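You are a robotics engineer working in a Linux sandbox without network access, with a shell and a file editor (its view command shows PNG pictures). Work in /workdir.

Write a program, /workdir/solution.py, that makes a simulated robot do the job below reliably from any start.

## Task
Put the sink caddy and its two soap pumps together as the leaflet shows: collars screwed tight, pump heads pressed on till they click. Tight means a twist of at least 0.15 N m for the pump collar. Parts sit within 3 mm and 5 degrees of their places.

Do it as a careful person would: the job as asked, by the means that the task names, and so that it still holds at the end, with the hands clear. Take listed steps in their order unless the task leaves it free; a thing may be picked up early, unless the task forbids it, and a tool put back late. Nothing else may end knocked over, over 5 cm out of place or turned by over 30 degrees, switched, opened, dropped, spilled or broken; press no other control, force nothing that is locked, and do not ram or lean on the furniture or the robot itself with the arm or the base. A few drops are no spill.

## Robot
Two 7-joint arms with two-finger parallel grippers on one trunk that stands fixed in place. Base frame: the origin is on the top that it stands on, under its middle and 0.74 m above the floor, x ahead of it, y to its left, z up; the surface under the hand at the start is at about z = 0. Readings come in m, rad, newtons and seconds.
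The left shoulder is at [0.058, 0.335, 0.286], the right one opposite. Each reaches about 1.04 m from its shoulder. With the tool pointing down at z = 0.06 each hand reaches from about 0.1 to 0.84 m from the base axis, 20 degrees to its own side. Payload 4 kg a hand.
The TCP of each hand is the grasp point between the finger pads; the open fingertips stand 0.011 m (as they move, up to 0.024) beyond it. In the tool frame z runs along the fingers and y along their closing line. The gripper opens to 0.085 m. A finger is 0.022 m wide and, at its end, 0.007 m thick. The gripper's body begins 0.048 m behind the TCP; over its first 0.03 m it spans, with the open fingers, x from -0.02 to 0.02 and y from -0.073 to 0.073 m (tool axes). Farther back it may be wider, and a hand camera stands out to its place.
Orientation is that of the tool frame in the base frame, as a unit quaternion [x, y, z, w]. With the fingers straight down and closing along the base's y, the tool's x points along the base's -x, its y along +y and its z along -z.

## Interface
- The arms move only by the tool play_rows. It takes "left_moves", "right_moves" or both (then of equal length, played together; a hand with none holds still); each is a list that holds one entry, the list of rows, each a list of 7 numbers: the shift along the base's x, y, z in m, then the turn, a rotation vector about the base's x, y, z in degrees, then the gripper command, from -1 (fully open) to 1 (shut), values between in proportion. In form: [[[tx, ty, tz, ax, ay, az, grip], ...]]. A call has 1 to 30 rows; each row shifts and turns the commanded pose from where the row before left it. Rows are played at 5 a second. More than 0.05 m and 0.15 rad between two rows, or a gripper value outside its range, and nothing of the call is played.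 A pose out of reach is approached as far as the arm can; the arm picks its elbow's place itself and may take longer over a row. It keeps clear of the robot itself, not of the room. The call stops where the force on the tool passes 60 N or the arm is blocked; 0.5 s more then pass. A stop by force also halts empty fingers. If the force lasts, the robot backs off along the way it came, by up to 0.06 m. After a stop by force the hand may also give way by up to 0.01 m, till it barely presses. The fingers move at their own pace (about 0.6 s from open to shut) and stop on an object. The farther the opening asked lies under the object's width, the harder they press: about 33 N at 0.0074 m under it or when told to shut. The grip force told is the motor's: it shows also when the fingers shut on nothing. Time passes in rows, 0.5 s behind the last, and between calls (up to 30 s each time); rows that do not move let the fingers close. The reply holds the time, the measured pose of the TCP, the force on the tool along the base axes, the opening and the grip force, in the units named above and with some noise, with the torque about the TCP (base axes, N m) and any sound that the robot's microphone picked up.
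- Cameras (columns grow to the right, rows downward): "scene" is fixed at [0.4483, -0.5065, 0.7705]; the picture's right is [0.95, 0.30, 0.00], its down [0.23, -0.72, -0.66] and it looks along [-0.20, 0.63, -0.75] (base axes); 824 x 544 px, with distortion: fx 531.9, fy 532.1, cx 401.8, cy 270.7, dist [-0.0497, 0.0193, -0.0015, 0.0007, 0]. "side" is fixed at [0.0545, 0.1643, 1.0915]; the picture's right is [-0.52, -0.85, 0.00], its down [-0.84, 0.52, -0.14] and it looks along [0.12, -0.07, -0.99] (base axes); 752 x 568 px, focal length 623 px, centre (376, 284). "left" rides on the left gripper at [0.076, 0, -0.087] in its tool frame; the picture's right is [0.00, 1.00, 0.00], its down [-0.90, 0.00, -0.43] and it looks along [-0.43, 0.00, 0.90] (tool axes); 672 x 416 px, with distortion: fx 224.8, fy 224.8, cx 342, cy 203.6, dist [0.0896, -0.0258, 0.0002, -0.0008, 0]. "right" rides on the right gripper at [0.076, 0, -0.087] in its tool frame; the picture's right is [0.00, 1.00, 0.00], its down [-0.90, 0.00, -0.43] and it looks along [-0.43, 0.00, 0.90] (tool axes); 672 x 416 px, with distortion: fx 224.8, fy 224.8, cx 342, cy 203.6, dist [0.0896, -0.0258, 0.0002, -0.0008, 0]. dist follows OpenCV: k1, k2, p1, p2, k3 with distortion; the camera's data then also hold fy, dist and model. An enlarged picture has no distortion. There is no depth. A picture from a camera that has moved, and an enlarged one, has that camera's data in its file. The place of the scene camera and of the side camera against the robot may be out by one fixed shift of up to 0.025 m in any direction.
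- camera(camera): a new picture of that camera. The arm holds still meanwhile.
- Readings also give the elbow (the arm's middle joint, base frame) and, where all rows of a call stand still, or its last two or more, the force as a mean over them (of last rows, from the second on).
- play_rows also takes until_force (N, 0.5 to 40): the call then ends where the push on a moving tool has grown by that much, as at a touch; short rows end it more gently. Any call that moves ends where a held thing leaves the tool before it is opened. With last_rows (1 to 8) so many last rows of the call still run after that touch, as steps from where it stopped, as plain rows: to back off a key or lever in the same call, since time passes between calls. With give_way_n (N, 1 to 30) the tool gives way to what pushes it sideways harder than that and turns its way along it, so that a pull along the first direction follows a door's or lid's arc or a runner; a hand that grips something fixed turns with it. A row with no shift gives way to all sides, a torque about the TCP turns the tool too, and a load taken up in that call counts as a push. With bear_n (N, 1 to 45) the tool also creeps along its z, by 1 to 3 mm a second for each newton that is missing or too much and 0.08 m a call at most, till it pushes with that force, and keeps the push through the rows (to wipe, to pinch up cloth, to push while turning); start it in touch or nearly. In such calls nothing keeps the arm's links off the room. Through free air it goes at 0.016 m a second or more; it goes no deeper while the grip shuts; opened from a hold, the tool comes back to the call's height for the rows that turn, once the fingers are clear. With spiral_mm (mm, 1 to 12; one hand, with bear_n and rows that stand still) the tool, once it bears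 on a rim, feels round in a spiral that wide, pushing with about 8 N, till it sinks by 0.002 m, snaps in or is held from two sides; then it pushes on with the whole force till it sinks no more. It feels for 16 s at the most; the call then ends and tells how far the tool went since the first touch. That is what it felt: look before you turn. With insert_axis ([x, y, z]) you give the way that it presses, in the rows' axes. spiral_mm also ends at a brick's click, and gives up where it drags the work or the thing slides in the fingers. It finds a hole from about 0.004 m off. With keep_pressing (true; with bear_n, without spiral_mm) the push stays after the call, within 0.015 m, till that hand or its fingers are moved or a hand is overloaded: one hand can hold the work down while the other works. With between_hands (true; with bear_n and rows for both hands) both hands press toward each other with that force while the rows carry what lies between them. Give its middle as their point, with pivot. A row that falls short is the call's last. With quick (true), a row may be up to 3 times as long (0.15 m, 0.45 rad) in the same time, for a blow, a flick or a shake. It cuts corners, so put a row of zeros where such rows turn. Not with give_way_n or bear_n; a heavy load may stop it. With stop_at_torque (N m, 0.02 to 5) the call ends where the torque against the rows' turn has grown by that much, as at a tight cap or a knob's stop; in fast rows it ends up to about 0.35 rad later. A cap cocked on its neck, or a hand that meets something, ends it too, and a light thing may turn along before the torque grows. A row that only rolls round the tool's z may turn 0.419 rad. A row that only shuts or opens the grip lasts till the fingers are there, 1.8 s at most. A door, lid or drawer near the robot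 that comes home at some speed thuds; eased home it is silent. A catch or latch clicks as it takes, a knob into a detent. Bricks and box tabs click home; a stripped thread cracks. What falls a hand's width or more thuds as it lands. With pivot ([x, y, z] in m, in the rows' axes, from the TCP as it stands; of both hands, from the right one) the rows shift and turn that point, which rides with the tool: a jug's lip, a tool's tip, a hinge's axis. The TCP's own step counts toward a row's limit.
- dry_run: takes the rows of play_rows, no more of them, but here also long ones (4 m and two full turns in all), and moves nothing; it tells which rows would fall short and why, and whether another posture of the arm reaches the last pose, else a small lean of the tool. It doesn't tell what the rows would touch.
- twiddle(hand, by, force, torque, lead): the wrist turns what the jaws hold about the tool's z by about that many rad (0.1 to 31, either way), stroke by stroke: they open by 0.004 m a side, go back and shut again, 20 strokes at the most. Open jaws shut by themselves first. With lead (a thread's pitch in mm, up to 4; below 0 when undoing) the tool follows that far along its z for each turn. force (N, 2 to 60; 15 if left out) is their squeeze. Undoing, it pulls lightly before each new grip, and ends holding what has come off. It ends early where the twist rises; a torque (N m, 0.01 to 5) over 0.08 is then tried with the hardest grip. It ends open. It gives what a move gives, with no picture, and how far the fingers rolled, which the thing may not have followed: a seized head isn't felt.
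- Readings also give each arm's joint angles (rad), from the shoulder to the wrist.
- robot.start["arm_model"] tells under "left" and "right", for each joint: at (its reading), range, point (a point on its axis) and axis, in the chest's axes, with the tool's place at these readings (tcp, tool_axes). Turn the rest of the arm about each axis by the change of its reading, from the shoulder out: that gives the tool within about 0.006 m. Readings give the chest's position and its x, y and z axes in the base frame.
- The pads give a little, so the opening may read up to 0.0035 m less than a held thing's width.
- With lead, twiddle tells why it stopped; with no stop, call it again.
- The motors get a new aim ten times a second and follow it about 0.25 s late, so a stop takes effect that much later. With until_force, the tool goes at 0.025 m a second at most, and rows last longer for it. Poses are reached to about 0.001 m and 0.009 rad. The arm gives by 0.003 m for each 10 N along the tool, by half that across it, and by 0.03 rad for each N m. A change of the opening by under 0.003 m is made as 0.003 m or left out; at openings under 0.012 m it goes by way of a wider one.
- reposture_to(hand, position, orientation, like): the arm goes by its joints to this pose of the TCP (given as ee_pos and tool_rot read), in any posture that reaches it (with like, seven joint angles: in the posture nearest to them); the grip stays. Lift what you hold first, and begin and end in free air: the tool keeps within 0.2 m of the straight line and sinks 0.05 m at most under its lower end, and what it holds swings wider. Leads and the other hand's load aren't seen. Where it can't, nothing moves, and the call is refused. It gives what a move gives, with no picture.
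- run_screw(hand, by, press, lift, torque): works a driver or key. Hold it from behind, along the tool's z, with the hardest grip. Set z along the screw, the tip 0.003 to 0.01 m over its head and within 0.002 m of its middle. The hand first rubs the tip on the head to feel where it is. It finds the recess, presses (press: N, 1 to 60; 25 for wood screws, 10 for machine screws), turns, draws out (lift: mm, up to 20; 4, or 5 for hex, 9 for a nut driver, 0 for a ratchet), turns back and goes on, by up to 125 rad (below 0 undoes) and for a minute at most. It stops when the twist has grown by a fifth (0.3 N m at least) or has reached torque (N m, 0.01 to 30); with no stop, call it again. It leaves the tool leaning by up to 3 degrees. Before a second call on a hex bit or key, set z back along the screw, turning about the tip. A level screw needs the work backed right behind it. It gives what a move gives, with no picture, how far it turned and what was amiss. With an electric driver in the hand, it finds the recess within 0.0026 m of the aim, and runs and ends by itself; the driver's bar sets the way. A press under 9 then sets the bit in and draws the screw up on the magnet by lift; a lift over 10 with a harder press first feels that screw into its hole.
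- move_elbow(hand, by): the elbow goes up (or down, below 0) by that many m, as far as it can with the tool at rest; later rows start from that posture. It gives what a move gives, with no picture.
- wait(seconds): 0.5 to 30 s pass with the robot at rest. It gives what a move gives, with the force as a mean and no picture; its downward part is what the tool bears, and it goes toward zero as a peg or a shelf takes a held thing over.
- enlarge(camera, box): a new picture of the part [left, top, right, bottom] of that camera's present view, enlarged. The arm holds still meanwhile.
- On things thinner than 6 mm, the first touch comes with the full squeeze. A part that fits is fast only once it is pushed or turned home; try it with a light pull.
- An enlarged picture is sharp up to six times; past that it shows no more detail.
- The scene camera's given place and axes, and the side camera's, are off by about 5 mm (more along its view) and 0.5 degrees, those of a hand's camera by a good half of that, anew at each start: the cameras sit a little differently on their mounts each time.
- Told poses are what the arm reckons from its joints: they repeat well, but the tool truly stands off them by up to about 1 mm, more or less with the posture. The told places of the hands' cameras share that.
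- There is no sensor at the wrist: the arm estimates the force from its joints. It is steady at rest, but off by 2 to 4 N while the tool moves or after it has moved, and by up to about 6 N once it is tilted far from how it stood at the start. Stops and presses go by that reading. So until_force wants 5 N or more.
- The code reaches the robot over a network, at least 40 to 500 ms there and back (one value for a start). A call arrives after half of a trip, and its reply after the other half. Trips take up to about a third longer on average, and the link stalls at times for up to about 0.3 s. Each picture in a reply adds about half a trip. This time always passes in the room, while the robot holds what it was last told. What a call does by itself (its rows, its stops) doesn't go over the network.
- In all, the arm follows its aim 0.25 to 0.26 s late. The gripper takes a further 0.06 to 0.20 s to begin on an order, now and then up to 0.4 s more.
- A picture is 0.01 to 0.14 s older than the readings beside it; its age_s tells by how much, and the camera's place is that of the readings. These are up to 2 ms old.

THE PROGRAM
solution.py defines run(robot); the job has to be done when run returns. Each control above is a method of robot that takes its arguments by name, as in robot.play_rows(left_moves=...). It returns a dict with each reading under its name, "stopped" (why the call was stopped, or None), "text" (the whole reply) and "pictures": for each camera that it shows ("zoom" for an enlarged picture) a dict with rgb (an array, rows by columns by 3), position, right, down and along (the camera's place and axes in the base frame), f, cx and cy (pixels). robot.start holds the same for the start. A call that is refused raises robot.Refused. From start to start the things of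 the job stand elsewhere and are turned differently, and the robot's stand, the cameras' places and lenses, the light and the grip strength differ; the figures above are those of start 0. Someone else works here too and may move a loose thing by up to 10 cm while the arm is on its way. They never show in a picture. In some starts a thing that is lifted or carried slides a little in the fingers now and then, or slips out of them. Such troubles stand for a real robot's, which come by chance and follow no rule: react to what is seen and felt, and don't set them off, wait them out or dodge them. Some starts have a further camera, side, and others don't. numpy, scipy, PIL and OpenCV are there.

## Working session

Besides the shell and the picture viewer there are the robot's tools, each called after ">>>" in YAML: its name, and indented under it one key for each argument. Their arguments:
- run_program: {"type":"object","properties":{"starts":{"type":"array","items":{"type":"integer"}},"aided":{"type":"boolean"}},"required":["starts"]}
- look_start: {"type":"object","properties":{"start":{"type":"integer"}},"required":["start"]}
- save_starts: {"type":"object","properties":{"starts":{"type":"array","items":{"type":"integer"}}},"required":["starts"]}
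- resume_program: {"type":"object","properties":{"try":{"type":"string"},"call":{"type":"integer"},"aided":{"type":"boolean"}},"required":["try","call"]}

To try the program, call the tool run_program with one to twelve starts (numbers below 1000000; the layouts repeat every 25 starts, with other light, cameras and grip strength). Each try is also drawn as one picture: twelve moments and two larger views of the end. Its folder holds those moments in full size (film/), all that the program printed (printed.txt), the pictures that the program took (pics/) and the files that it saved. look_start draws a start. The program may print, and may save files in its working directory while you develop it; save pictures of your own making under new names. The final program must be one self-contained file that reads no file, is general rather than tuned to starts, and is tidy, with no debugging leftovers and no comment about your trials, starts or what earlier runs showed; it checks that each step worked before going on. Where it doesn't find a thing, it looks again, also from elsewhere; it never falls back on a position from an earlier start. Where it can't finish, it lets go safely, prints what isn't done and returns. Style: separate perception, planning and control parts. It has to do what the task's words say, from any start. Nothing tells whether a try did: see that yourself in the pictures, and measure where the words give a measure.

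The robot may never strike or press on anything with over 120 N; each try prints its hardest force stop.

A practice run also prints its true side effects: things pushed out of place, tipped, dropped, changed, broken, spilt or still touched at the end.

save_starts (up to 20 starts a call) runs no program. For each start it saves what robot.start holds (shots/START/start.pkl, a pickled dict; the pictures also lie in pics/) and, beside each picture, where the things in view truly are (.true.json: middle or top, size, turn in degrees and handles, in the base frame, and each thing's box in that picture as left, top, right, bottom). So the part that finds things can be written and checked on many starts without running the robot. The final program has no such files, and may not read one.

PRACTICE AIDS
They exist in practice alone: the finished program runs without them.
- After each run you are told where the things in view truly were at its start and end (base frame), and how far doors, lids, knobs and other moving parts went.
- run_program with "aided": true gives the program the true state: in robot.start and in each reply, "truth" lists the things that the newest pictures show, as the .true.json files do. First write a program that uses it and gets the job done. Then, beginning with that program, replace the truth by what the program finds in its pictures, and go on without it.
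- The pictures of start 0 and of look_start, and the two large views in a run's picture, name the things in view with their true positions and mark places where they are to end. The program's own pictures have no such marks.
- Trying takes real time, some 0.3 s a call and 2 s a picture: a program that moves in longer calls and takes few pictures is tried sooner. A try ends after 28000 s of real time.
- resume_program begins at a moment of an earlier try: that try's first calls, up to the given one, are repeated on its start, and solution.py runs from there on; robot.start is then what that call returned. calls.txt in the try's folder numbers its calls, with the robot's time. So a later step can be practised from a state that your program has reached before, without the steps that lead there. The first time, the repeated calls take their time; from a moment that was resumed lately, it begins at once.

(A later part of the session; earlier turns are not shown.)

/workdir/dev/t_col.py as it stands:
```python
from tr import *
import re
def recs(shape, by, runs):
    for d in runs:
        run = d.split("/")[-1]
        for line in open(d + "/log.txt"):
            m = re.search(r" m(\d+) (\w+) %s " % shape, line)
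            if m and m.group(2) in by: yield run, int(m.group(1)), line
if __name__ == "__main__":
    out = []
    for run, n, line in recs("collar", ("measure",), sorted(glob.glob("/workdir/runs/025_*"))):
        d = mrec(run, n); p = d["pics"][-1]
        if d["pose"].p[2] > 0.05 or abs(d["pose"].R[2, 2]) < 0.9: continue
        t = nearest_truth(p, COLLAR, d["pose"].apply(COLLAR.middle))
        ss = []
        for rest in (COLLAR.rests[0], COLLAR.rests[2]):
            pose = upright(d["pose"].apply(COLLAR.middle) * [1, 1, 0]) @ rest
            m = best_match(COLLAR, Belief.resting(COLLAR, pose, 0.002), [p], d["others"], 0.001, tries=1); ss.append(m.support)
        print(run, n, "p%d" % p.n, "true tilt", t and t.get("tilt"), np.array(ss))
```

```bash
cd /workdir; cat src/00_head.py src/47_search.py src/50_eyes.py
```

```text
import contextlib
import copy
import functools
import itertools
import math

import cv2
import numpy as np
from scipy import ndimage, spatial
from scipy.sparse import csgraph
from scipy.spatial.transform import Rotation




# ======================================================================================
# Perception: finding parts on the table
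# ======================================================================================

class Sighting:
    """A pose at which a part seems to lie, and how strong the evidence for that is."""

    def __init__(self, shape, pose, score=0.0):
        self.shape, self.pose, self.score = shape, pose, score

    @property
    def middle(self):
        return self.pose.apply(self.shape.middle)

    def is_like(self, other):
        return (self.shape.name == other.shape.name and np.linalg.norm(self.middle - other.middle) < 0.012
                and self.pose.R[:, 2] @ other.pose.R[:, 2] > 0.8)


def rivals(shape, pose, rests):
    """The other poses in which a part may lie if it seems to lie like this: a squat one in any of its rests,
    turned any way, and a long one farther along or end for end."""
    spot = pose.apply(shape.middle) * [1, 1, 0]
    if shape in (HEAD, COLLAR, CUP):
        for rest in rests:
            for yaw in np.arange(12 if shape.repeats or abs(rest.R[2, 2]) < 0.99 else 1) * math.pi / 6:
                yield upright(spot, yaw) @ rest
    elif abs(pose.R[2, 2]) < 0.5 and shape is not SPRING:
        for along, yaw in itertools.product((-0.018, 0.0, 0.018), (0, math.pi)):
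            yield upright(spot + along * pose.R[:, 2] * [1, 1, 0], yaw) @ upright(-spot) @ pose


def tinted_share(scan, match):
    """How much of what a fit takes for the part has that part's colours in a wide picture."""
    picture, shape, pose = scan.picture, match.shape, match.pose
    inside = grown(picture.silhouette(shape, pose) & picture.covered_by([pose.apply(match.lines.points)]), -1) & ~picture.hidden
    tint = np.max([scan.shades[colour] * picture.silhouette(shape, pose, [colour]) for colour in set(shape.colours)], 0)
    return tint[inside].sum() / max(inside.sum(), 1)


def is_double(picture, shape, pose, others):
    """Whether a part at this pose would only be its like among the others, seen a second time."""
    own = picture.silhouette(shape, pose)
    return any(np.sum(own & theirs) > 0.45 * np.sum(own | theirs)
               for theirs in (picture.silhouette(shape, other.pose) for other in others if other.shape is shape))


def places_with_colour(scan, shape, rest, spots):
    """Rows (x, y, 0, heading, merit) for where the resting shape would show its colours amid bare table."""
    flesh = {colour: rest.apply(points) for colour, points in sorted(shape.flesh.items(), key=lambda item: item[0] == "wood")}
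    for colour, points in flesh.items():
        inmost = min(points, key=lambda point: math.hypot(*point[:2]))
        pixels = 1 + int(math.hypot(*inmost[:2]) * scan.picture.focal[0] / (scan.picture.camera.p[2] - inmost[2]))
        spots = spots[scan.picture.lookup(grown(scan.shades[colour] > 0.4, pixels), scan.picture.project(spots + UP * inmost[2]))]
    footprint = rest.apply(shape.corners) * [1, 1, 0]
    around = np.array([footprint[np.argmax(footprint @ heading(a))] + 0.01 * heading(a) for a in np.arange(12) * math.pi / 6])
    repeats = shape.repeats if abs(rest.R[2, 2]) > 0.99 else 1
    count = math.ceil(2 * math.pi / repeats * np.linalg.norm(footprint, axis=1).max() / 0.008) if repeats else 1
    found = []
    for yaw in np.arange(count) * 2 * math.pi / (count * max(repeats, 1)):
        R, near, merit = turn(UP, yaw), spots, np.ones(len(spots))
        for colour, points in flesh.items():
            for some, least in ((points[:3], 0.25), (points, 0.45)):
                share = scan.share(scan.shades[colour], near[:, None] + some @ R.T)
                near, merit, share = (x[share > least] for x in (near, merit, share))
            merit = np.minimum(merit, share)
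        ring = near[:, None] + around @ R.T
        merit *= ramp(scan.share(scan.table, ring), 0.1, 0.6) * (1 - scan.share(scan.shades[next(iter(flesh))], ring))
        found.append(np.c_[near, np.full(len(near), yaw), merit][merit > 0.15])
    return np.concatenate(found)


def sightings(scan, shape, rest, spots):
    """Where a wide picture suggests that the shape lies in this resting pose, best first."""
    places = places_with_colour(scan, shape, rest, spots)
    R = turn(UP, places[:, 3]).reshape(-1, 3, 3)
    R, p = R @ rest.R, places[:, :3] + R @ rest.p
    merits, scores = places[:, 4], np.zeros(len(places))
    _, patches = np.unique(np.rint(places[:, :4] / [0.08, 0.08, 1, 1]), axis=0, return_inverse=True)
    for patch in sorted(set(patches), key=lambda k: -merits[patches == k].max())[:50]:
        rows = np.flatnonzero(patches == patch)
        pose = Pose(*(x[rows[merits[rows].argmax()]] for x in (p, R)))
        lines = Outline(shape, pose, scan.picture)
        scores[rows] = edge_scores(scan.picture, lines, pose, R[rows], p[rows], 0.004) * np.sqrt(merits[rows])
    found = []
    while len(scores) and scores.max() > 0.15 and len(found) < 8:
        best = scores.argmax()
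        found.append(Sighting(shape, Pose(p[best], R[best]), scores[best]))
        scores[np.linalg.norm(places[:, :2] - places[best, :2], axis=1) < shape.extent] = 0
    return found


def facings(shape):
    """Directions in a part's frame, some 20 degrees apart, from which it can be told: a slender one not end on."""
    for polar in np.radians(np.arange(30, 160, 20) if shape.height > 3 * shape.width else np.arange(10, 180, 20)):
        count = math.ceil(16 * math.sin(polar) / shape.repeats) if shape.repeats else 1
        for azimuth in np.arange(count) * 2 * math.pi / (count * max(shape.repeats, 1)):
            yield math.sin(polar) * heading(azimuth) + math.cos(polar) * UP


def stray_patches(scan, shape, known):
    """The pixels of a wide picture that have one of a shape's colours and belong to none of the known parts."""
    theirs = np.any([scan.picture.silhouette(part.shape, part.pose, shape.colours) for part in known], 0)
    return np.any([scan.shades[colour] > 0.4 for colour in set(shape.colours)], 0) & ~grown(theirs, 2) & ~scan.picture.hidden


def stray_spots(picture, patches, part):
    """Points of the table behind those patches that have a lost part's size, the ones near its last place first."""
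    fall = part.middle * [1, 1, 0] + np.outer([0.02, 0.08, 0.15], UP)
    radius = 0.35 * part.shape.extent * picture.focal[0] / picture.camera.p[2]
    blobs = np.subtract(*(cv2.GaussianBlur(patches.astype(np.float32), (0, 0), k * radius) for k in (1, 2.5)))
    spots = []
    for row, column in np.argwhere((blobs == ndimage.maximum_filter(blobs, int(4 * radius))) & (blobs > 0.05)):
        spot = picture.on_plane([column, row], 0.015)[0]
        spots.append((blobs[row, column] * math.exp(-rod_distance(fall, picture.camera.p, spot).min() / 0.12), spot))
    return [spot for merit, spot in sorted(spots, key=lambda item: -item[0]) if merit > 0.02]


def masked_but_for(picture, wide, patches):
    """A close picture in which all is hidden but some patches of a wide one from the same place."""
    grid = np.moveaxis(np.indices(picture.size), 0, -1).transpose(1, 0, 2)
    masked = copy.copy(picture)
    masked.hidden = picture.hidden | ~wide.lookup(grown(patches, 2), wide.project(picture.on_plane(grid))).reshape(grid.shape[:2])
    return masked


def likely_turns(picture, masked, shape, point):
    """Scores and poses near a point at which a part, turned any way, meets the edges in the masked picture."""
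    toward, density = unit(picture.camera.p - point), picture.pixels_per_metre(point)
    tolerance = int(np.clip(max(0.002, shape.extent / 20) * density, 1, 12) + 0.5)
    shifts = np.mgrid[-8:9, -8:9].reshape(2, -1).T * round(1.4 * tolerance)
    for facing in facings(shape):
        R = Rotation.align_vectors([toward], [facing])[0].as_matrix()
        lines = Outline(shape, Pose(point - R @ shape.middle, R), picture)
        for R in turn(toward, np.arange(36) * math.pi / 18) @ R:
            pose = Pose(point - R @ shape.middle, R)
            pixels, normals = (x[lines.crisp] for x in lines.in_picture(pose, picture))
            scores = edges_met(masked, pixels + shifts[:, None], normals, tolerance) @ lines.weights / (len(pixels) + 3)
            yield scores.max(), pose.shifted(picture.camera.R[:, :2] @ shifts[scores.argmax()] / density)


def landings(shape, pose, eye, others):
    """The poses, along the line of sight, at which a part just meets the table or one of the others."""
    middle = pose.apply(shape.middle)
    shifts = np.arange(-0.06, 0.06, 0.0015)[:, None] * unit(middle - eye)
    corners = pose.apply(shape.corners) + shifts[:, None]
    clear = above = corners[..., 2].min(1) > 0
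    for other in (other for other in others if other.distance(middle + shifts).min() < shape.extent):
        clear = clear & ~other.shape.contains(other.pose.inverse().apply(corners), 0.002).any(1)
        clear &= ~shape.contains(pose.inverse().apply(other.corners - shifts[:, None]), 0.002).any(1)
    return [pose.shifted(shift) for shift in shifts[:-1][clear[:-1] & ~clear[1:] | above[:-1] & ~above[1:]]]


def leaning_match(picture, masked, shape, point, others):
    """The best fit, on the line of sight to a point, of a part that leans on something or lies on top of it; or None."""
    ray = picture.camera.p + (point - picture.camera.p) * 0.88 ** np.arange(6)[:, None]
    perches = [point] + [p for p in ray[1:] if any(0 < other.distance(p) < shape.extent for other in others)]
    found = [item for perch in perches for item in likely_turns(picture, masked, shape, perch)]
    poses, matches = [pose for _, pose in sorted(found, key=lambda item: -item[0])], []
    for count, slack in ((24, 0.004), (5, 0.002)):
        matches = [Match(shape, Belief.loose(shape, landing, slack), [picture], others, slack)
                   for pose in poses[:count] for landing in landings(shape, pose, picture.camera.p, others)]
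        matches = sorted((m for m in matches if m.support and m.lines.share_in_view > 0.7), key=lambda m: -m.support)
        poses = [match.pose for match in matches]
    return matches[0] if matches else None


# ======================================================================================
# Perception: taking pictures and telling what they show
# ======================================================================================

class Eyes:
    """Takes pictures with the hand cameras and marks where the robot itself is in the way."""

    def __init__(self, robot, arms, world):
        self.robot, self.arms, self.world = robot, arms, world
        pictures = robot.start["pictures"]
        self.lenses = {arm: Picture(pictures[arm.side]) for arm in arms}
        self.told_mounts = {arm: arm.pose.inverse() @ self.lenses[arm].camera for arm in arms}
        self.mounts = dict(self.told_mounts)
        self.tones = {arm: Scan(self.develop(pictures[arm.side], arm)).usual for arm in arms}
        self.calibrated = set()
        for name in sorted(set(pictures) - {arm.side for arm in arms}):
            world.room.add(Scan(self.develop(pictures[name])), exact=False)

    def calibrate(self, arm):
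        """Finds how the camera really sits on the hand, from the pads of the open fingers."""
        pictures = [self.close(arm, arm.pose.apply(PAD_EDGES * [1, side, 1]), 0.012, masked=False) for side in (-1, 1)]
        belief = Belief(arm.pose, arm.pose @ Pose(self.mounts[arm].p), [0.003] * 3, [0.35] * 3)
        match = best_match(BRUSH, belief, pictures, tolerance=0.0007, outline=PadOutline)
        if match.support > 0.65:
            self.mounts[arm] = match.pose.inverse() @ arm.pose @ self.mounts[arm]
            self.calibrated.add(arm)

    def robot_solids(self, viewer=None):
        """Corner points of convex solids that together cover the robot and what it holds."""
        balls = [(np.add(MAST[0], s * np.subtract(MAST[1], MAST[0])), MAST[2] + 0.01) for s in np.linspace(0, 1, 30)]
        solids = [solid.corners() for solid in TRUNK.solids]
        for arm in self.arms:
            shoulder, own = arm.kinematics.shoulder, arm is viewer
            balls += [(shoulder * [1, 1, s], LINK_RADIUS + 0.008) for s in np.linspace(0.1, 1, 8)] + [(shoulder, 0.08)]
            centres, radii, _ = Planner.body(arm, arm.joints[None], arm.opening, tool=arm.pose)
            balls += [(c, r + (0.001 if own else 0.008)) for c, r in zip(centres[0], radii)
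                      if not own or r > 0.05 or (r < 0.021 and (c - arm.pose.p) @ arm.pose.R[:, 0] < 0.02)]
            if arm.held:
                solids += [(arm.carried.apply(hull)[:, None] + 0.002 * BALL).reshape(-1, 3) for hull in arm.held.shape.hulls]
        return solids + [centre + radius * BALL for centre, radius in balls]

    def develop(self, data, arm=None, masked=True):
        """Makes a picture of a camera's data. A hand camera's axes tell the hand's turn finer than the arm does."""
        picture = Picture(data)
        if arm:
            arm.pose = Pose(arm.pose.p, picture.camera.R @ self.told_mounts[arm].R.T)
            picture.camera = arm.pose @ self.mounts[arm]
        if masked:
            picture.hidden = grown(picture.covered_by(self.robot_solids(arm)), 2)
        return picture

    def scan(self, arm):
        """A wide picture, sorted by colour, which also goes into the map of the room."""
        scan = Scan(self.develop(self.robot.camera(camera=arm.side)["pictures"][arm.side], arm), self.tones[arm])
        self.world.room.add(scan)
        return scan

    def where(self, arm, points, tool=None):
        """Pixels of points in the wide picture that the hand's camera would take from this tool pose."""
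        return self.lenses[arm].project(points, (tool or arm.pose) @ self.mounts[arm])

    def close(self, arm, points, margin=0.01, masked=True):
        """An enlarged picture that takes in these points with a margin in metres, or None if out of view."""
        arm.steady()
        lens = self.lenses[arm]
        pixels = self.where(arm, (np.reshape(points, (-1, 1, 3)) + margin * BALL).reshape(-1, 3))
        pixels = pixels[pixels[:, 0] > -9e3]
        if not len(pixels) or not lens.inside(pixels.mean(0), 4):
            return None
        low, high = np.maximum(pixels.min(0), 0), np.minimum(pixels.max(0), lens.size)
        half = lens.size / 2 * np.clip(((high - low) / lens.size).max(), 1 / 7, 1)
        middle = np.clip((low + high) / 2, half, lens.size - half)
        box = np.rint(np.r_[middle - half, middle + half]).astype(int).tolist()
        return self.develop(self.robot.enlarge(camera=arm.side, box=box)["pictures"]["zoom"], arm, masked)


class Inspector:
    """Tells from pictures what lies where, and keeps the world up to date."""

    SURE = 0.5
    SEEN = 0.3
    LEAN = {BARREL: 1.0, PLUNGER: 2.0, COLLAR: 1.0, HEAD: 1.0, BRUSH: 1.0}

    def __init__(self, eyes, world):
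        self.eyes, self.world = eyes, world
        self.rejected, self.phantoms = [], []

    def begin_anew(self):
        """Gives all sightings a new chance, but those that were once believed and then given up."""
        self.rejected = list(self.phantoms)

    def give_up(self, part):
        """Stops believing that a part is where it was taken to be. What it sits in is doubted first."""
        sighting = Sighting(part.shape, part.pose)
        if part.carrier and not any(sighting.is_like(phantom) for phantom in self.phantoms):
            self.world.lose(part.carriers[-1])
        else:
            self.world.detach(part)
        self.phantoms.append(sighting)

    def neighbours(self, point, besides=()):
        """The parts that may hide something at this point."""
        return [part for part in self.world.placed
                if part not in besides and np.linalg.norm(part.middle - point) < part.shape.extent + 0.12]

    def spots_in(self, picture, spacing):
        """Points of the table that a picture shows steeply enough."""
        steps = np.arange(-0.55, 0.55, spacing)
        spots = np.stack(np.meshgrid(steps, steps, [0]), -1).reshape(-1, 3) + picture.camera.p * [1, 1, 0]
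        spots = spots[(unit(picture.camera.p - spots)[:, 2] > 0.6) & picture.inside(picture.project(spots))]
        return spots[self.world.room.at(grown(self.world.room.table, -2), spots)]

    def worth_a_look(self, sighting):
        refusals = sum(sighting.is_like(earlier) for earlier in self.rejected)
        return refusals < 2 and self.world.robot_distance(sighting.middle) > 0

    def verdict(self, match, scan, picture, others, sure=SURE, tinted=0.15):
        """The pose that a fit gives, if a wide and a close picture leave no doubt that it shows the part."""
        shape, pose = match.shape, match.pose
        if (match.support < sure or tinted_share(scan, match) < tinted or is_double(picture, shape, pose, others)
                or shape is SPRING and not shows_coils(picture, pose)):
            return None
        return pose @ Pose(2 * shape.middle, FINGERS_DOWN) if is_upended(picture, shape, pose) else pose

    def bear_out(self, arm, scan, sighting, in_view, rests=(), **leeway):
        """The exact pose of a sighted part if so much of it is in view and a closer look shows that it is one."""
        shape, others = sighting.shape, self.neighbours(sighting.middle)
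        if not self.worth_a_look(sighting) or Outline(shape, sighting.pose, scan.picture, others).share_in_view < in_view:
            return None
        picture = self.eyes.close(arm, sighting.pose.apply(shape.corners), 0.03 if shape is HEAD else 0.02)
        if not picture:
            return None
        tolerance = max(0.0012, shape.extent / 40)
        match = best_match(shape, Belief.resting(shape, sighting.pose, **leeway), [picture], others, tolerance)
        for pose in rivals(shape, match.pose, rests) if match.support > 0.4 else ():
            rival = best_match(shape, Belief.resting(shape, pose, 0.005), [picture], others, 0.0016, tries=1)
            match = max(match, rival, key=lambda choice: choice.support)
        pose = self.verdict(match, scan, picture, others)
        if pose and match.lines.share_in_view > 0.9 * in_view:
            return pose
        self.rejected.append(sighting)
        return None

    def look_into(self, arm, scan, part, seat, carrier):
        """Looks whether a lost part has dropped into a seat."""
        pose = self.bear_out(arm, scan, Sighting(part.shape, seat), 0.12, slack=0.002, lean=1.5, height=0.003)
        if pose:
            self.world.settle(part, pose, carrier)

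    def identify(self, arm, scan, parts, fallen):
        """Gives like parts the poses that a wide picture suggests and a closer look bears out."""
        shape = self.world.with_riders(parts[0])
        rests = shape.rests if fallen else shape.rests[:1]
        spots = self.spots_in(scan.picture, 0.004 if shape.extent < 0.06 else 0.007)
        enough = len(self.rejected) + len(rests) + 2
        for sighting in sorted((s for rest in rests for s in sightings(scan, shape, rest, spots)), key=lambda s: -s.score):
            taken = any(part.distance(sighting.middle) < 0.004 for part in self.world.placed)
            if parts and len(self.rejected) < enough and not taken:
                pose = self.bear_out(arm, scan, sighting, 0.6, rests, slack=max(0.005, shape.extent / 14))
                if pose:
                    self.world.settle(parts.pop(), pose)

    def look_for(self, arm, scan, parts, fallen):
        """Looks in a wide picture for these parts, standing or also `fallen` over."""
        for shape in dict.fromkeys(part.shape for part in parts):
            self.identify(arm, scan, [part for part in parts if part.shape is shape], fallen)

    def look_for_leaning(self, arm, scan, part):
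        """Looks for a lost part that has come to rest against or on top of something."""
        shape, others = part.shape, self.world.placed
        patches = stray_patches(scan, shape, others)
        for spot in stray_spots(scan.picture, patches, part)[:3]:
            picture = self.eyes.close(arm, spot, 1.3 * shape.extent + 0.035)
            match = picture and leaning_match(picture, masked_but_for(picture, scan.picture, patches), shape, spot, others)
            pose = match and self.verdict(match, scan, picture, others, sure=0.56, tinted=0.5)
            if pose and self.worth_a_look(Sighting(shape, pose)):
                return self.world.settle(part, pose, leaning=True)

    def measure(self, part, pictures, slack=0.003, height=0.001, least=SEEN):
        """Fits a part near where it is believed to be. Tells whether the last picture shows it there,
        and gives None if that picture cannot tell."""
        others = self.neighbours(part.middle, [part])
        if not pictures[-1] or Outline(part.shape, part.pose, pictures[-1], others).crisp.sum() < 15:
            return None
        belief = Belief.resting(part.shape, part.pose, slack, self.LEAN.get(part.shape, 0.2) if part.carrier else 0.2, height)
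        belief, tolerance = (Belief.loose(part.shape, part.pose, 0.003), 0.002) if part.leaning else (belief, 0.001)
        match = best_match(part.shape, belief, [picture for picture in pictures if picture], others, tolerance)
        if match.supports.get(pictures[-1], 0) < least + 0.15 and any(pictures[:-1]):
            alone = best_match(part.shape, belief, pictures[-1:], others, tolerance)
            match = alone if alone.support > match.supports.get(pictures[-1], 0) + 0.12 else match
        if match.supports.get(pictures[-1], 0) < least or is_upended(pictures[-1], part.shape, match.pose):
            return False
        self.world.move(part, match.pose)
        return True

    def measure_held(self, arm):
        """Finds how the held part sits between the fingers, where it may have slid or swung."""
        picture = self.eyes.close(arm, arm.pose.apply(arm.load), 0.012, masked=False)
        shape, pose = arm.held.shape, arm.carried
        tip, y = fingertip(arm.span), arm.span / 2 - 0.0005
        pads = [Block((-0.011, y, tip - 0.04), (0.011, y + 0.02, tip)).hull() * [1, side, 1] for side in (-1, 1)]
        picture.hidden = picture.covered_by([arm.pose.apply(pad) for pad in pads])
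        grip, sideways = arm.pose @ Pose(pad_centre(arm.span)), 0.0005 + 0.004 * abs(arm.pose.R[2, 0])
        swing = 3.0 if shape is HEAD else 0.5
        firm = best_match(shape, Belief(pose, grip, [0.0004, 0.0002, 0.0006], [0.2, 0.4, 0.5]), [picture], tries=1)
        slid = best_match(shape, Belief(pose, grip, [sideways, 0.0002, 0.0045], [0.2, 2.0, swing]), [picture])
        match = slid if slid.support > firm.support + 0.05 else firm
        for angle in np.radians(np.arange(-100, 101, 10)) if match.support < 0.4 else ():
            swung = Belief(grip @ Pose(R=turn([0, 1, 0], angle)) @ grip.inverse() @ pose, grip, [0.003, 0.0002, 0.004], [0.2, 4, swing])
            rival = best_match(shape, swung, [picture], tolerance=0.0015, tries=1)
            match = rival if rival.support > max(match.support, self.SURE) else match
        if match.support > self.SEEN:
            arm.in_hand = arm.pose.inverse() @ match.pose
```

```bash
cd /workdir; cat src/45_matching.py; cat dev/t_f7.py
```

```text
# ======================================================================================
# Perception: matching shapes to pictures
# ======================================================================================

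SIGHT_STEPS = np.cumsum(np.geomspace(0.0005, 0.004, 64))


class Outline:
    """The lines of a shape that a camera sees when the shape stands at `pose`, in the shape's own frame.

    `crisp` marks the lines that show in any light: the borders of each colour and the rims of hollows.
    `inward` is the side of each border on which its colour lies, and 0 for the other lines.
    `weights` make crisp points count less where they crowd together in the picture.
    """

    def __init__(self, shape, pose, picture, others=()):
        eye = pose.inverse().apply(picture.camera.p)
        density = picture.pixels_per_metre(pose.apply(shape.middle))
        spacing, names = max(shape.extent / 16, 4 / density), sorted(set(shape.colours))
        lines = [(*line, names.index(colour)) for solid, colour in zip(shape.solids, shape.colours)
                 for line in solid.lines(eye, spacing)]
        lines += [(*line, -1) for hollow in shape.hollows for line in hollow.lines(eye, spacing, hollow=True)]
        table = np.concatenate([np.c_[p, np.broadcast_to([*rest], (len(p), 2)), np.broadcast_to(along, p.shape)]
                                for p, along, *rest in lines])
        table = table[np.unique(table[:, :3].round(5), axis=0, return_index=True)[1]]
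        pixels = picture.project(pose.apply(table[:, :3]))
        in_view = picture.inside(pixels, 3) & ~picture.lookup(picture.hidden, pixels)
        table = table[(table[:, 3] > 0) & in_view]
        rays = table[:, None, :3] + unit(eye - table[:, :3])[:, None] * SIGHT_STEPS[:, None]
        blocked = shape.contains(rays).any(1)
        facing = max(1, np.sum(~blocked))
        for other in others:
            blocked[~blocked] = other.shape.contains((other.pose.inverse() @ pose).apply(rays[~blocked]), 0.001).any(1)
        self.share_in_view = in_view.mean() * np.sum(~blocked) / facing
        self.points, (crispness, colour), self.tangents = table[~blocked, :3], table[~blocked, 3:5].T, table[~blocked, 5:]
        pixels, normals = self.in_picture(pose, picture)
        reach, self.inward = normals * (1.5 + 0.0012 * density), np.zeros(len(pixels))
        for index, name in enumerate(names):
            region = picture.silhouette(shape, pose, [name])
            sides = picture.lookup(region, pixels + reach).astype(int) - picture.lookup(region, pixels - reach)
            self.inward[colour == index] = sides[colour == index]
        self.crisp = (self.inward != 0) | (crispness > 1)
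        apart = spatial.distance.cdist(pixels[self.crisp], pixels[self.crisp]) / (spacing * density)
        weights = 1 / np.exp(-apart ** 2).sum(1)
        self.weights = weights * len(weights) / max(weights.sum(), 1)

    def in_picture(self, pose, picture):
        """Each point's pixel and the normal of its line there."""
        pixels = picture.project(pose.apply(self.points))
        along = unit(picture.project(pose.apply(self.points + 1e-4 * self.tangents)) - pixels)
        return pixels, along[:, ::-1] * [1, -1]


class PadOutline(Outline):
    """The edges of the two finger pads of the open hand, in the tool frame."""

    def __init__(self, shape, pose, picture, others=()):
        ends = np.concatenate([PAD_EDGES, PAD_EDGES * [1, -1, 1]])
        table = np.array([[*(a + share * (b - a)), *unit(b - a)]
                          for a, b in ends for share in stations(np.linalg.norm(b - a), 0.0012)])
        table = table[picture.inside(picture.project(pose.apply(table[:, :3])), 3)]
        self.points, self.tangents = table[:, :3], table[:, 3:]
        self.crisp, self.inward, self.weights = np.ones(len(table), bool), np.zeros(len(table)), 1.0


def clarity_of(across, along, brightness):
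    """How much a change of colour across a line, against that along it, looks like an edge, from 0 to 1."""
    contrast = (across / (1.2 + 0.012 * brightness)) ** 2
    return contrast / (1 + contrast) * across ** 2 / (across ** 2 + 4 * along ** 2 + 1e-6)


@functools.lru_cache(maxsize=3)
def edge_maps(picture, tolerance):
    """For eight directions, how clear an edge lies within so many pixels of each pixel."""
    dx, dy = (cv2.Sobel(picture.smooth, -1, k, 1 - k, scale=1 / 8) for k in (1, 0))
    xx, xy, yy = (cv2.blur((a * b).sum(-1), (2, 2), anchor=(0, 0)) for a, b in ((dx, dx), (dx, dy), (dy, dy)))
    brightness, maps = picture.smooth.mean(-1), []
    for angle in np.arange(8) * math.pi / 8:
        across = np.maximum(xx * math.cos(angle) ** 2 + xy * math.sin(2 * angle) + yy * math.sin(angle) ** 2, 0)
        clarity = clarity_of(np.sqrt(across), np.sqrt(np.maximum(xx + yy - across, 0)), 2 * brightness) * ~picture.hidden
        maps.append(cv2.GaussianBlur(cv2.dilate(clarity, disc(max(1, tolerance - 1))), (0, 0), tolerance / 2))
    return np.pad(np.array(maps)[:, 1:-1, 1:-1], ((0, 0), (1, 1), (1, 1)))


def edges_met(picture, pixels, normals, tolerance):
    """How clear an edge with the given normal lies within so many pixels of each pixel."""
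    bins = np.rint(np.arctan2(normals[:, 1], normals[:, 0]) * 8 / math.pi).astype(int) % 8
    x, y = (np.clip(pixels[..., k] + 0.5, 0, picture.size[k] - 1).astype(int) for k in (0, 1))
    return edge_maps(picture, tolerance)[bins, y, x]


def edge_scores(picture, lines, pose, R, p, tolerance):
    """How well the outline, taken at `pose`, meets edges when it is put at each of the poses (R, p)."""
    normals = lines.in_picture(pose, picture)[1][lines.crisp]
    tolerance = int(np.clip(tolerance * picture.pixels_per_metre(pose.p), 1, 12) + 0.5)
    scores = np.zeros(len(p))
    for rows in np.array_split(np.arange(len(p)), 1 + len(p) // 1500):
        pixels = picture.project(lines.points[lines.crisp] @ R[rows].transpose(0, 2, 1) + p[rows, None])
        scores[rows] = edges_met(picture, pixels, normals, tolerance).sum(1) / (len(normals) + 3)
    return scores


def nearest_edges(picture, pixels, normals, window):
    """How far along each normal the likeliest edge lies, and how clear it is, from 0 to 1."""
    step = max(0.7, window / 10)
    offsets = np.arange(-math.ceil(window / step) - 2, math.ceil(window / step) + 3) * step
    grid = pixels[:, None, None] + normals[:, None, None] * offsets[:, None] \
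        + (normals[:, ::-1] * [1, -1])[:, None, None] * np.linspace(-3, 3, 4)[:, None, None]
    strips = cv2.remap(picture.smooth, grid.reshape(len(pixels), -1, 2).astype(np.float32), None, cv2.INTER_LINEAR,
                       borderMode=cv2.BORDER_REPLICATE).reshape(len(pixels), 4, -1, 3)
    profile = strips.mean(1)
    across = np.linalg.norm(profile[:, 2:] - profile[:, :-2], axis=-1) / (2 * step)
    along = np.linalg.norm(strips[:, 2:].mean(1) - strips[:, :2].mean(1), axis=-1)[:, 1:-1] / 4
    clarity = clarity_of(across, along, profile[:, 1:-1].mean(-1))
    peaks = (across[:, 1:-1] >= across[:, :-2]) & (across[:, 1:-1] > across[:, 2:])
    merit = peaks * (clarity * across ** 0.25)[:, 1:-1] * np.exp(-(offsets[2:-2] / window) ** 2)
    rows, best = np.arange(len(pixels)), merit.argmax(1) + 1
    before, at, after = (across[rows, best + k] for k in (-1, 0, 1))
    between = np.clip((before - after) / np.minimum(2 * (before + after - 2 * at), -1e-6), -0.5, 0.5)
    return offsets[best + 1] + between * step, clarity[rows, best] * (merit.max(1) > 0)


def ripples_within(picture, corners, fine, coarse):
    """How the brightness ripples, between two sizes, within the outline of some corners; None if that is hidden."""
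    density, light = picture.pixels_per_metre(corners.mean(0)), np.log(picture.smooth.mean(-1) + 10)
    inside = grown(picture.covered_by([corners]), -1 - int(0.0012 * density))
    ripples = np.abs(np.subtract(*(cv2.GaussianBlur(light, (0, 0), size * density) for size in (fine, coarse))))
    shown = inside & ~picture.hidden
    return ripples[shown] if shown.sum() > 0.7 * inside.sum() else None


def shows_coils(picture, pose):
    """Whether what has the outline of a spring is one."""
    ripples = ripples_within(picture, pose.apply(SPRING.hulls[0]), 0.0003, 0.0015)
    return ripples is not None and np.median(ripples) > 0.036


def cup_is_upright(picture, top):
    """A cup's inside is less smooth than its bottom."""
    ripples = ripples_within(picture, top + Drum(0, 0.001, 0.0215).hull(), 0.0004, 0.0012)
    return None if ripples is None else ripples.mean() > 0.004


def collar_is_upright(picture, top):
    """A collar's top is a flat ring that is brighter than both the rim and, unless it is on a pump, the hole."""
    levels = []
    for radii in ((1, 2, 3), (7.5, 9, 10.5), (14.8, 15.5)):
        pixels = picture.project(top + np.concatenate([Drum(0, 1, r / 1000).ring(COLLAR.turns(), 0) for r in radii]))
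        pixels = pixels[picture.lookup(~picture.hidden, pixels)]
        if len(pixels) < 30 or top[2] > 0.1:
            return None
        levels.append(np.median(np.log(picture.lookup(picture.smooth.mean(-1), pixels) + 4)))
    return np.dot(levels, [-1, 1.5, -0.5]) > 0.25


def is_upended(picture, shape, pose):
    """Whether a standing part that has the same outline both ways up is the other way up than this pose has it."""
    test = {CUP: cup_is_upright, COLLAR: collar_is_upright}.get(shape)
    verdict = test(picture, pose.apply(shape.middle) + shape.middle) if test and abs(pose.R[2, 2]) > 0.9 else None
    return verdict is not None and verdict != (pose.R[2, 2] > 0)


class Belief:
    """Where a part is expected, and how far it may be off: `shift` along and `spin` about the axes of `frame`."""

    def __init__(self, pose, frame, shift, spin):
        self.pose, self.frame, self.spread = pose, frame, np.r_[shift, np.radians(spin)] + 1e-6

    @classmethod
    def resting(cls, shape, pose, slack, lean=0.2, height=0.001):
        """For a part that stands or lies, and whose outline may be off by `slack`."""
        axis = pose.R[:, 2]
        frame = upright(pose.apply(shape.middle), math.atan2(axis[1], axis[0]))
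        swing = math.degrees(1.5 * slack / np.linalg.norm((shape.corners - shape.middle) @ pose.R[:2].T, axis=1).max())
        if abs(axis[2]) > 0.9:
            return cls(pose, frame, [slack, slack, height], [lean, lean, swing * bool(shape.repeats)])
        return cls(pose, frame, [slack, slack, height], [4 * (shape is HEAD), 1.5, swing])

    @classmethod
    def loose(cls, shape, pose, slack):
        """For a part that leans on something, and may be off by `slack` in any way."""
        spin = math.degrees(2 * slack / shape.extent)
        return cls(pose, pose @ Pose(shape.middle), [slack] * 3, [spin, spin, spin * bool(shape.repeats)])

    def moved(self, change):
        """The pose after a change (shift, rotation vector) within the frame."""
        return self.frame @ Pose(change[:3], Rotation.from_rotvec(change[3:]).as_matrix()) @ self.frame.inverse() @ self.pose

    def spread_of_poses(self, shift_step, spin_step):
        """Changes at even steps over all that is likely, with the poses (R, p) that they give."""
        steps = np.repeat([shift_step, spin_step], 3)
        counts = np.floor(2.5 * self.spread / steps + 0.3)
        changes = np.stack(np.meshgrid(*(np.arange(-n, n + 1) for n in counts)), -1).reshape(-1, 6) * steps
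        changes = changes[np.sum((changes / self.spread) ** 2, 1) < 9]
        turns, local = Rotation.from_rotvec(changes[:, 3:]).as_matrix(), self.frame.inverse() @ self.pose
        return changes, self.frame.R @ turns @ local.R, self.frame.apply(turns @ local.p + changes[:, :3])


class Match:
    """A shape fitted to the edges in some pictures; `support` is the share of its crisp lines that show."""

    def __init__(self, shape, belief, pictures, others=(), window=0.002, change=np.zeros(6), outline=Outline):
        self.shape, self.change, self.support, self.swell = shape, np.array(change, float), 0.0, 0.0
        self.pose, self.supports = belief.moved(self.change), {}
        for stage, share in enumerate((1, 0.7, 0.5, 0.35, 0.25, 0.2)):
            if stage % 3 == 0:
                self.views = [(picture, outline(shape, self.pose, picture, others)) for picture in pictures]
                self.views = [(picture, lines) for picture, lines in self.views if len(lines.points) > 8]
            if not self.views:
                return
            self.improve(belief, window * share)
        shown = {picture: self.agreement(picture, lines) for picture, lines in self.views}
        self.supports = {picture: lines.sum() / (len(lines) + 3) for picture, lines in shown.items()}
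        self.support = sum(lines.sum() for lines in shown.values()) / (sum(map(len, shown.values())) + 3)

    @property
    def lines(self):
        return self.views[-1][1]

    def improve(self, belief, window):
        """One robust least-squares step; a seventh unknown lets all borders swell or shrink alike."""
        nudged = [belief.moved(self.change + 1e-5 * axis) for axis in np.eye(6)]
        slopes, misses, weights, scales = [], [], [], []
        for picture, lines in self.views:
            pixels, normals = lines.in_picture(self.pose, picture)
            density = picture.pixels_per_metre(self.pose.apply(lines.points.mean(0)))
            reach, swelling = max(2.0, window * density), -lines.inward * density
            miss, clarity = nearest_edges(picture, pixels + normals * swelling[:, None] * self.swell, normals, reach)
            moves = np.stack([picture.project(pose.apply(lines.points)) - pixels for pose in nudged], 1)
            slopes.append(np.c_[np.sum(moves * normals[:, None], -1) / 1e-5, swelling])
            misses.append(miss)
            weights.append(clarity * np.where(lines.crisp, 1, 0.3) * 25 / len(miss) / (0.3 + reach / 10) ** 2)
            scales.append(np.full(len(miss), reach / 3))
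        slopes, misses, weights, scales = map(np.concatenate, (slopes, misses, weights, scales))
        prior, state, step = np.diag(np.r_[belief.spread, 0.0001] ** -2.0), np.r_[self.change, self.swell], np.zeros(7)
        for _ in range(5):
            weighted = slopes.T * (weights / (1 + ((misses - slopes @ step) / scales) ** 2) ** 2)
            step = np.linalg.solve(weighted @ slopes + prior, weighted @ misses - prior @ state)
        self.change, self.swell = (state + step)[:6], np.clip((state + step)[6], -0.0003, 0.0003)
        self.pose = belief.moved(self.change)

    def agreement(self, picture, lines):
        """How well each crisp point of the outline lies on an edge."""
        pixels, normals = lines.in_picture(self.pose, picture)
        density = picture.pixels_per_metre(self.pose.apply(lines.points.mean(0)))
        tolerance, swelling = 0.8 + 0.0002 * density, -lines.inward * density * self.swell
        miss, clarity = nearest_edges(picture, pixels + normals * swelling[:, None], normals, 2 * tolerance)
        return (clarity * np.exp(-(miss / tolerance) ** 4))[lines.crisp] * lines.weights


def best_match(shape, belief, pictures, others=(), tolerance=0.001, outline=Outline, tries=4):
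    """The best fit of the shape among the poses that the belief allows."""
    changes, R, p = belief.spread_of_poses(1.2 * tolerance, 1.5 * tolerance / shape.extent)
    scores = -0.01 * np.sum((changes / belief.spread) ** 2, 1)
    for picture in pictures:
        lines = outline(shape, belief.pose, picture, others)
        scores += edge_scores(picture, lines, belief.pose, R, p, tolerance) / len(pictures)
    matches = []
    for _ in range(tries):
        best = scores.argmax()
        if matches and scores[best] < 0.75 * top:
            break
        top = top if matches else scores[best]
        matches.append(Match(shape, belief, pictures, others, 1.5 * tolerance, changes[best], outline))
        apart = np.linalg.norm((changes - changes[best]) * np.repeat([1, shape.extent], 3), axis=1)
        scores[apart < 3 * tolerance] = -1
    return max(matches, key=lambda match: match.support - 0.01 * np.sum((match.change / belief.spread) ** 2))
from t_col import *
def spectrum(p, pose, periods):
    z = np.arange(0.003, 0.0226, 0.00025); eye = pose.inverse().apply(p.camera.p); a = math.atan2(eye[1], eye[0])
    pts = np.array([[0.0055 * heading(a + s) + UP * h for h in z] for s in (-0.4, 0, 0.4)])
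    light = np.log(p.lookup(p.smooth.mean(-1), p.project(pose.apply(pts))) + 10); light -= light.mean(1, keepdims=True)
    w = np.hanning(len(z)); w /= w.sum()
    return np.abs((light * w) @ np.exp(2j * math.pi * z[:, None] / periods)).mean(0), light.std(1).mean()
runs = sorted(glob.glob("/workdir/runs/02[45]_*")); rows = []; periods = np.arange(0.0018, 0.0036, 0.0001)
for run, n, line in recs("spring", ("bear_out", "measure"), runs):
    if float(re.search(r"\['([0-9.]+)", line).group(1)) < 0.25: continue
    d = mrec(run, n); p = d["pics"][-1]; mid = d["pose"].apply(SPRING.middle); t = nearest_truth(p, SPRING, mid)
    err = np.linalg.norm(t["centre"] - mid) if t else 9; lying = abs(d["pose"].R[2, 2]) < 0.5
    s, sd = spectrum(p, d["pose"], periods); rows.append((lying, err < 0.004, s, sd, err, run, n, d["support"], math.degrees(math.acos(abs(unit(p.camera.p - mid) @ d["pose"].R[:, 2])))))
np.set_printoptions(precision=3)
for r in rows:
    if r[0] and r[1]: print("lying", r[5:7], "peak at %.1f amp %.3f sd %.2f angle %.0f" % (1000 * periods[r[2].argmax()], r[2].max(), r[3], r[8]))
band = (periods > 0.00215) & (periods < 0.00275)
print("standing", np.percentile([r[2][band].max() for r in rows if not r[0] and r[1]], [0, 5, 25, 50]))
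for r in sorted([r for r in rows if not r[1]], key=lambda r: -r[2][band].max())[:12]: print("F", r[0], r[5:8], "amp %.3f sd %.2f err %.3f" % (r[2][band].max(), r[3], r[4]))
print(sum(not r[1] for r in rows))
```

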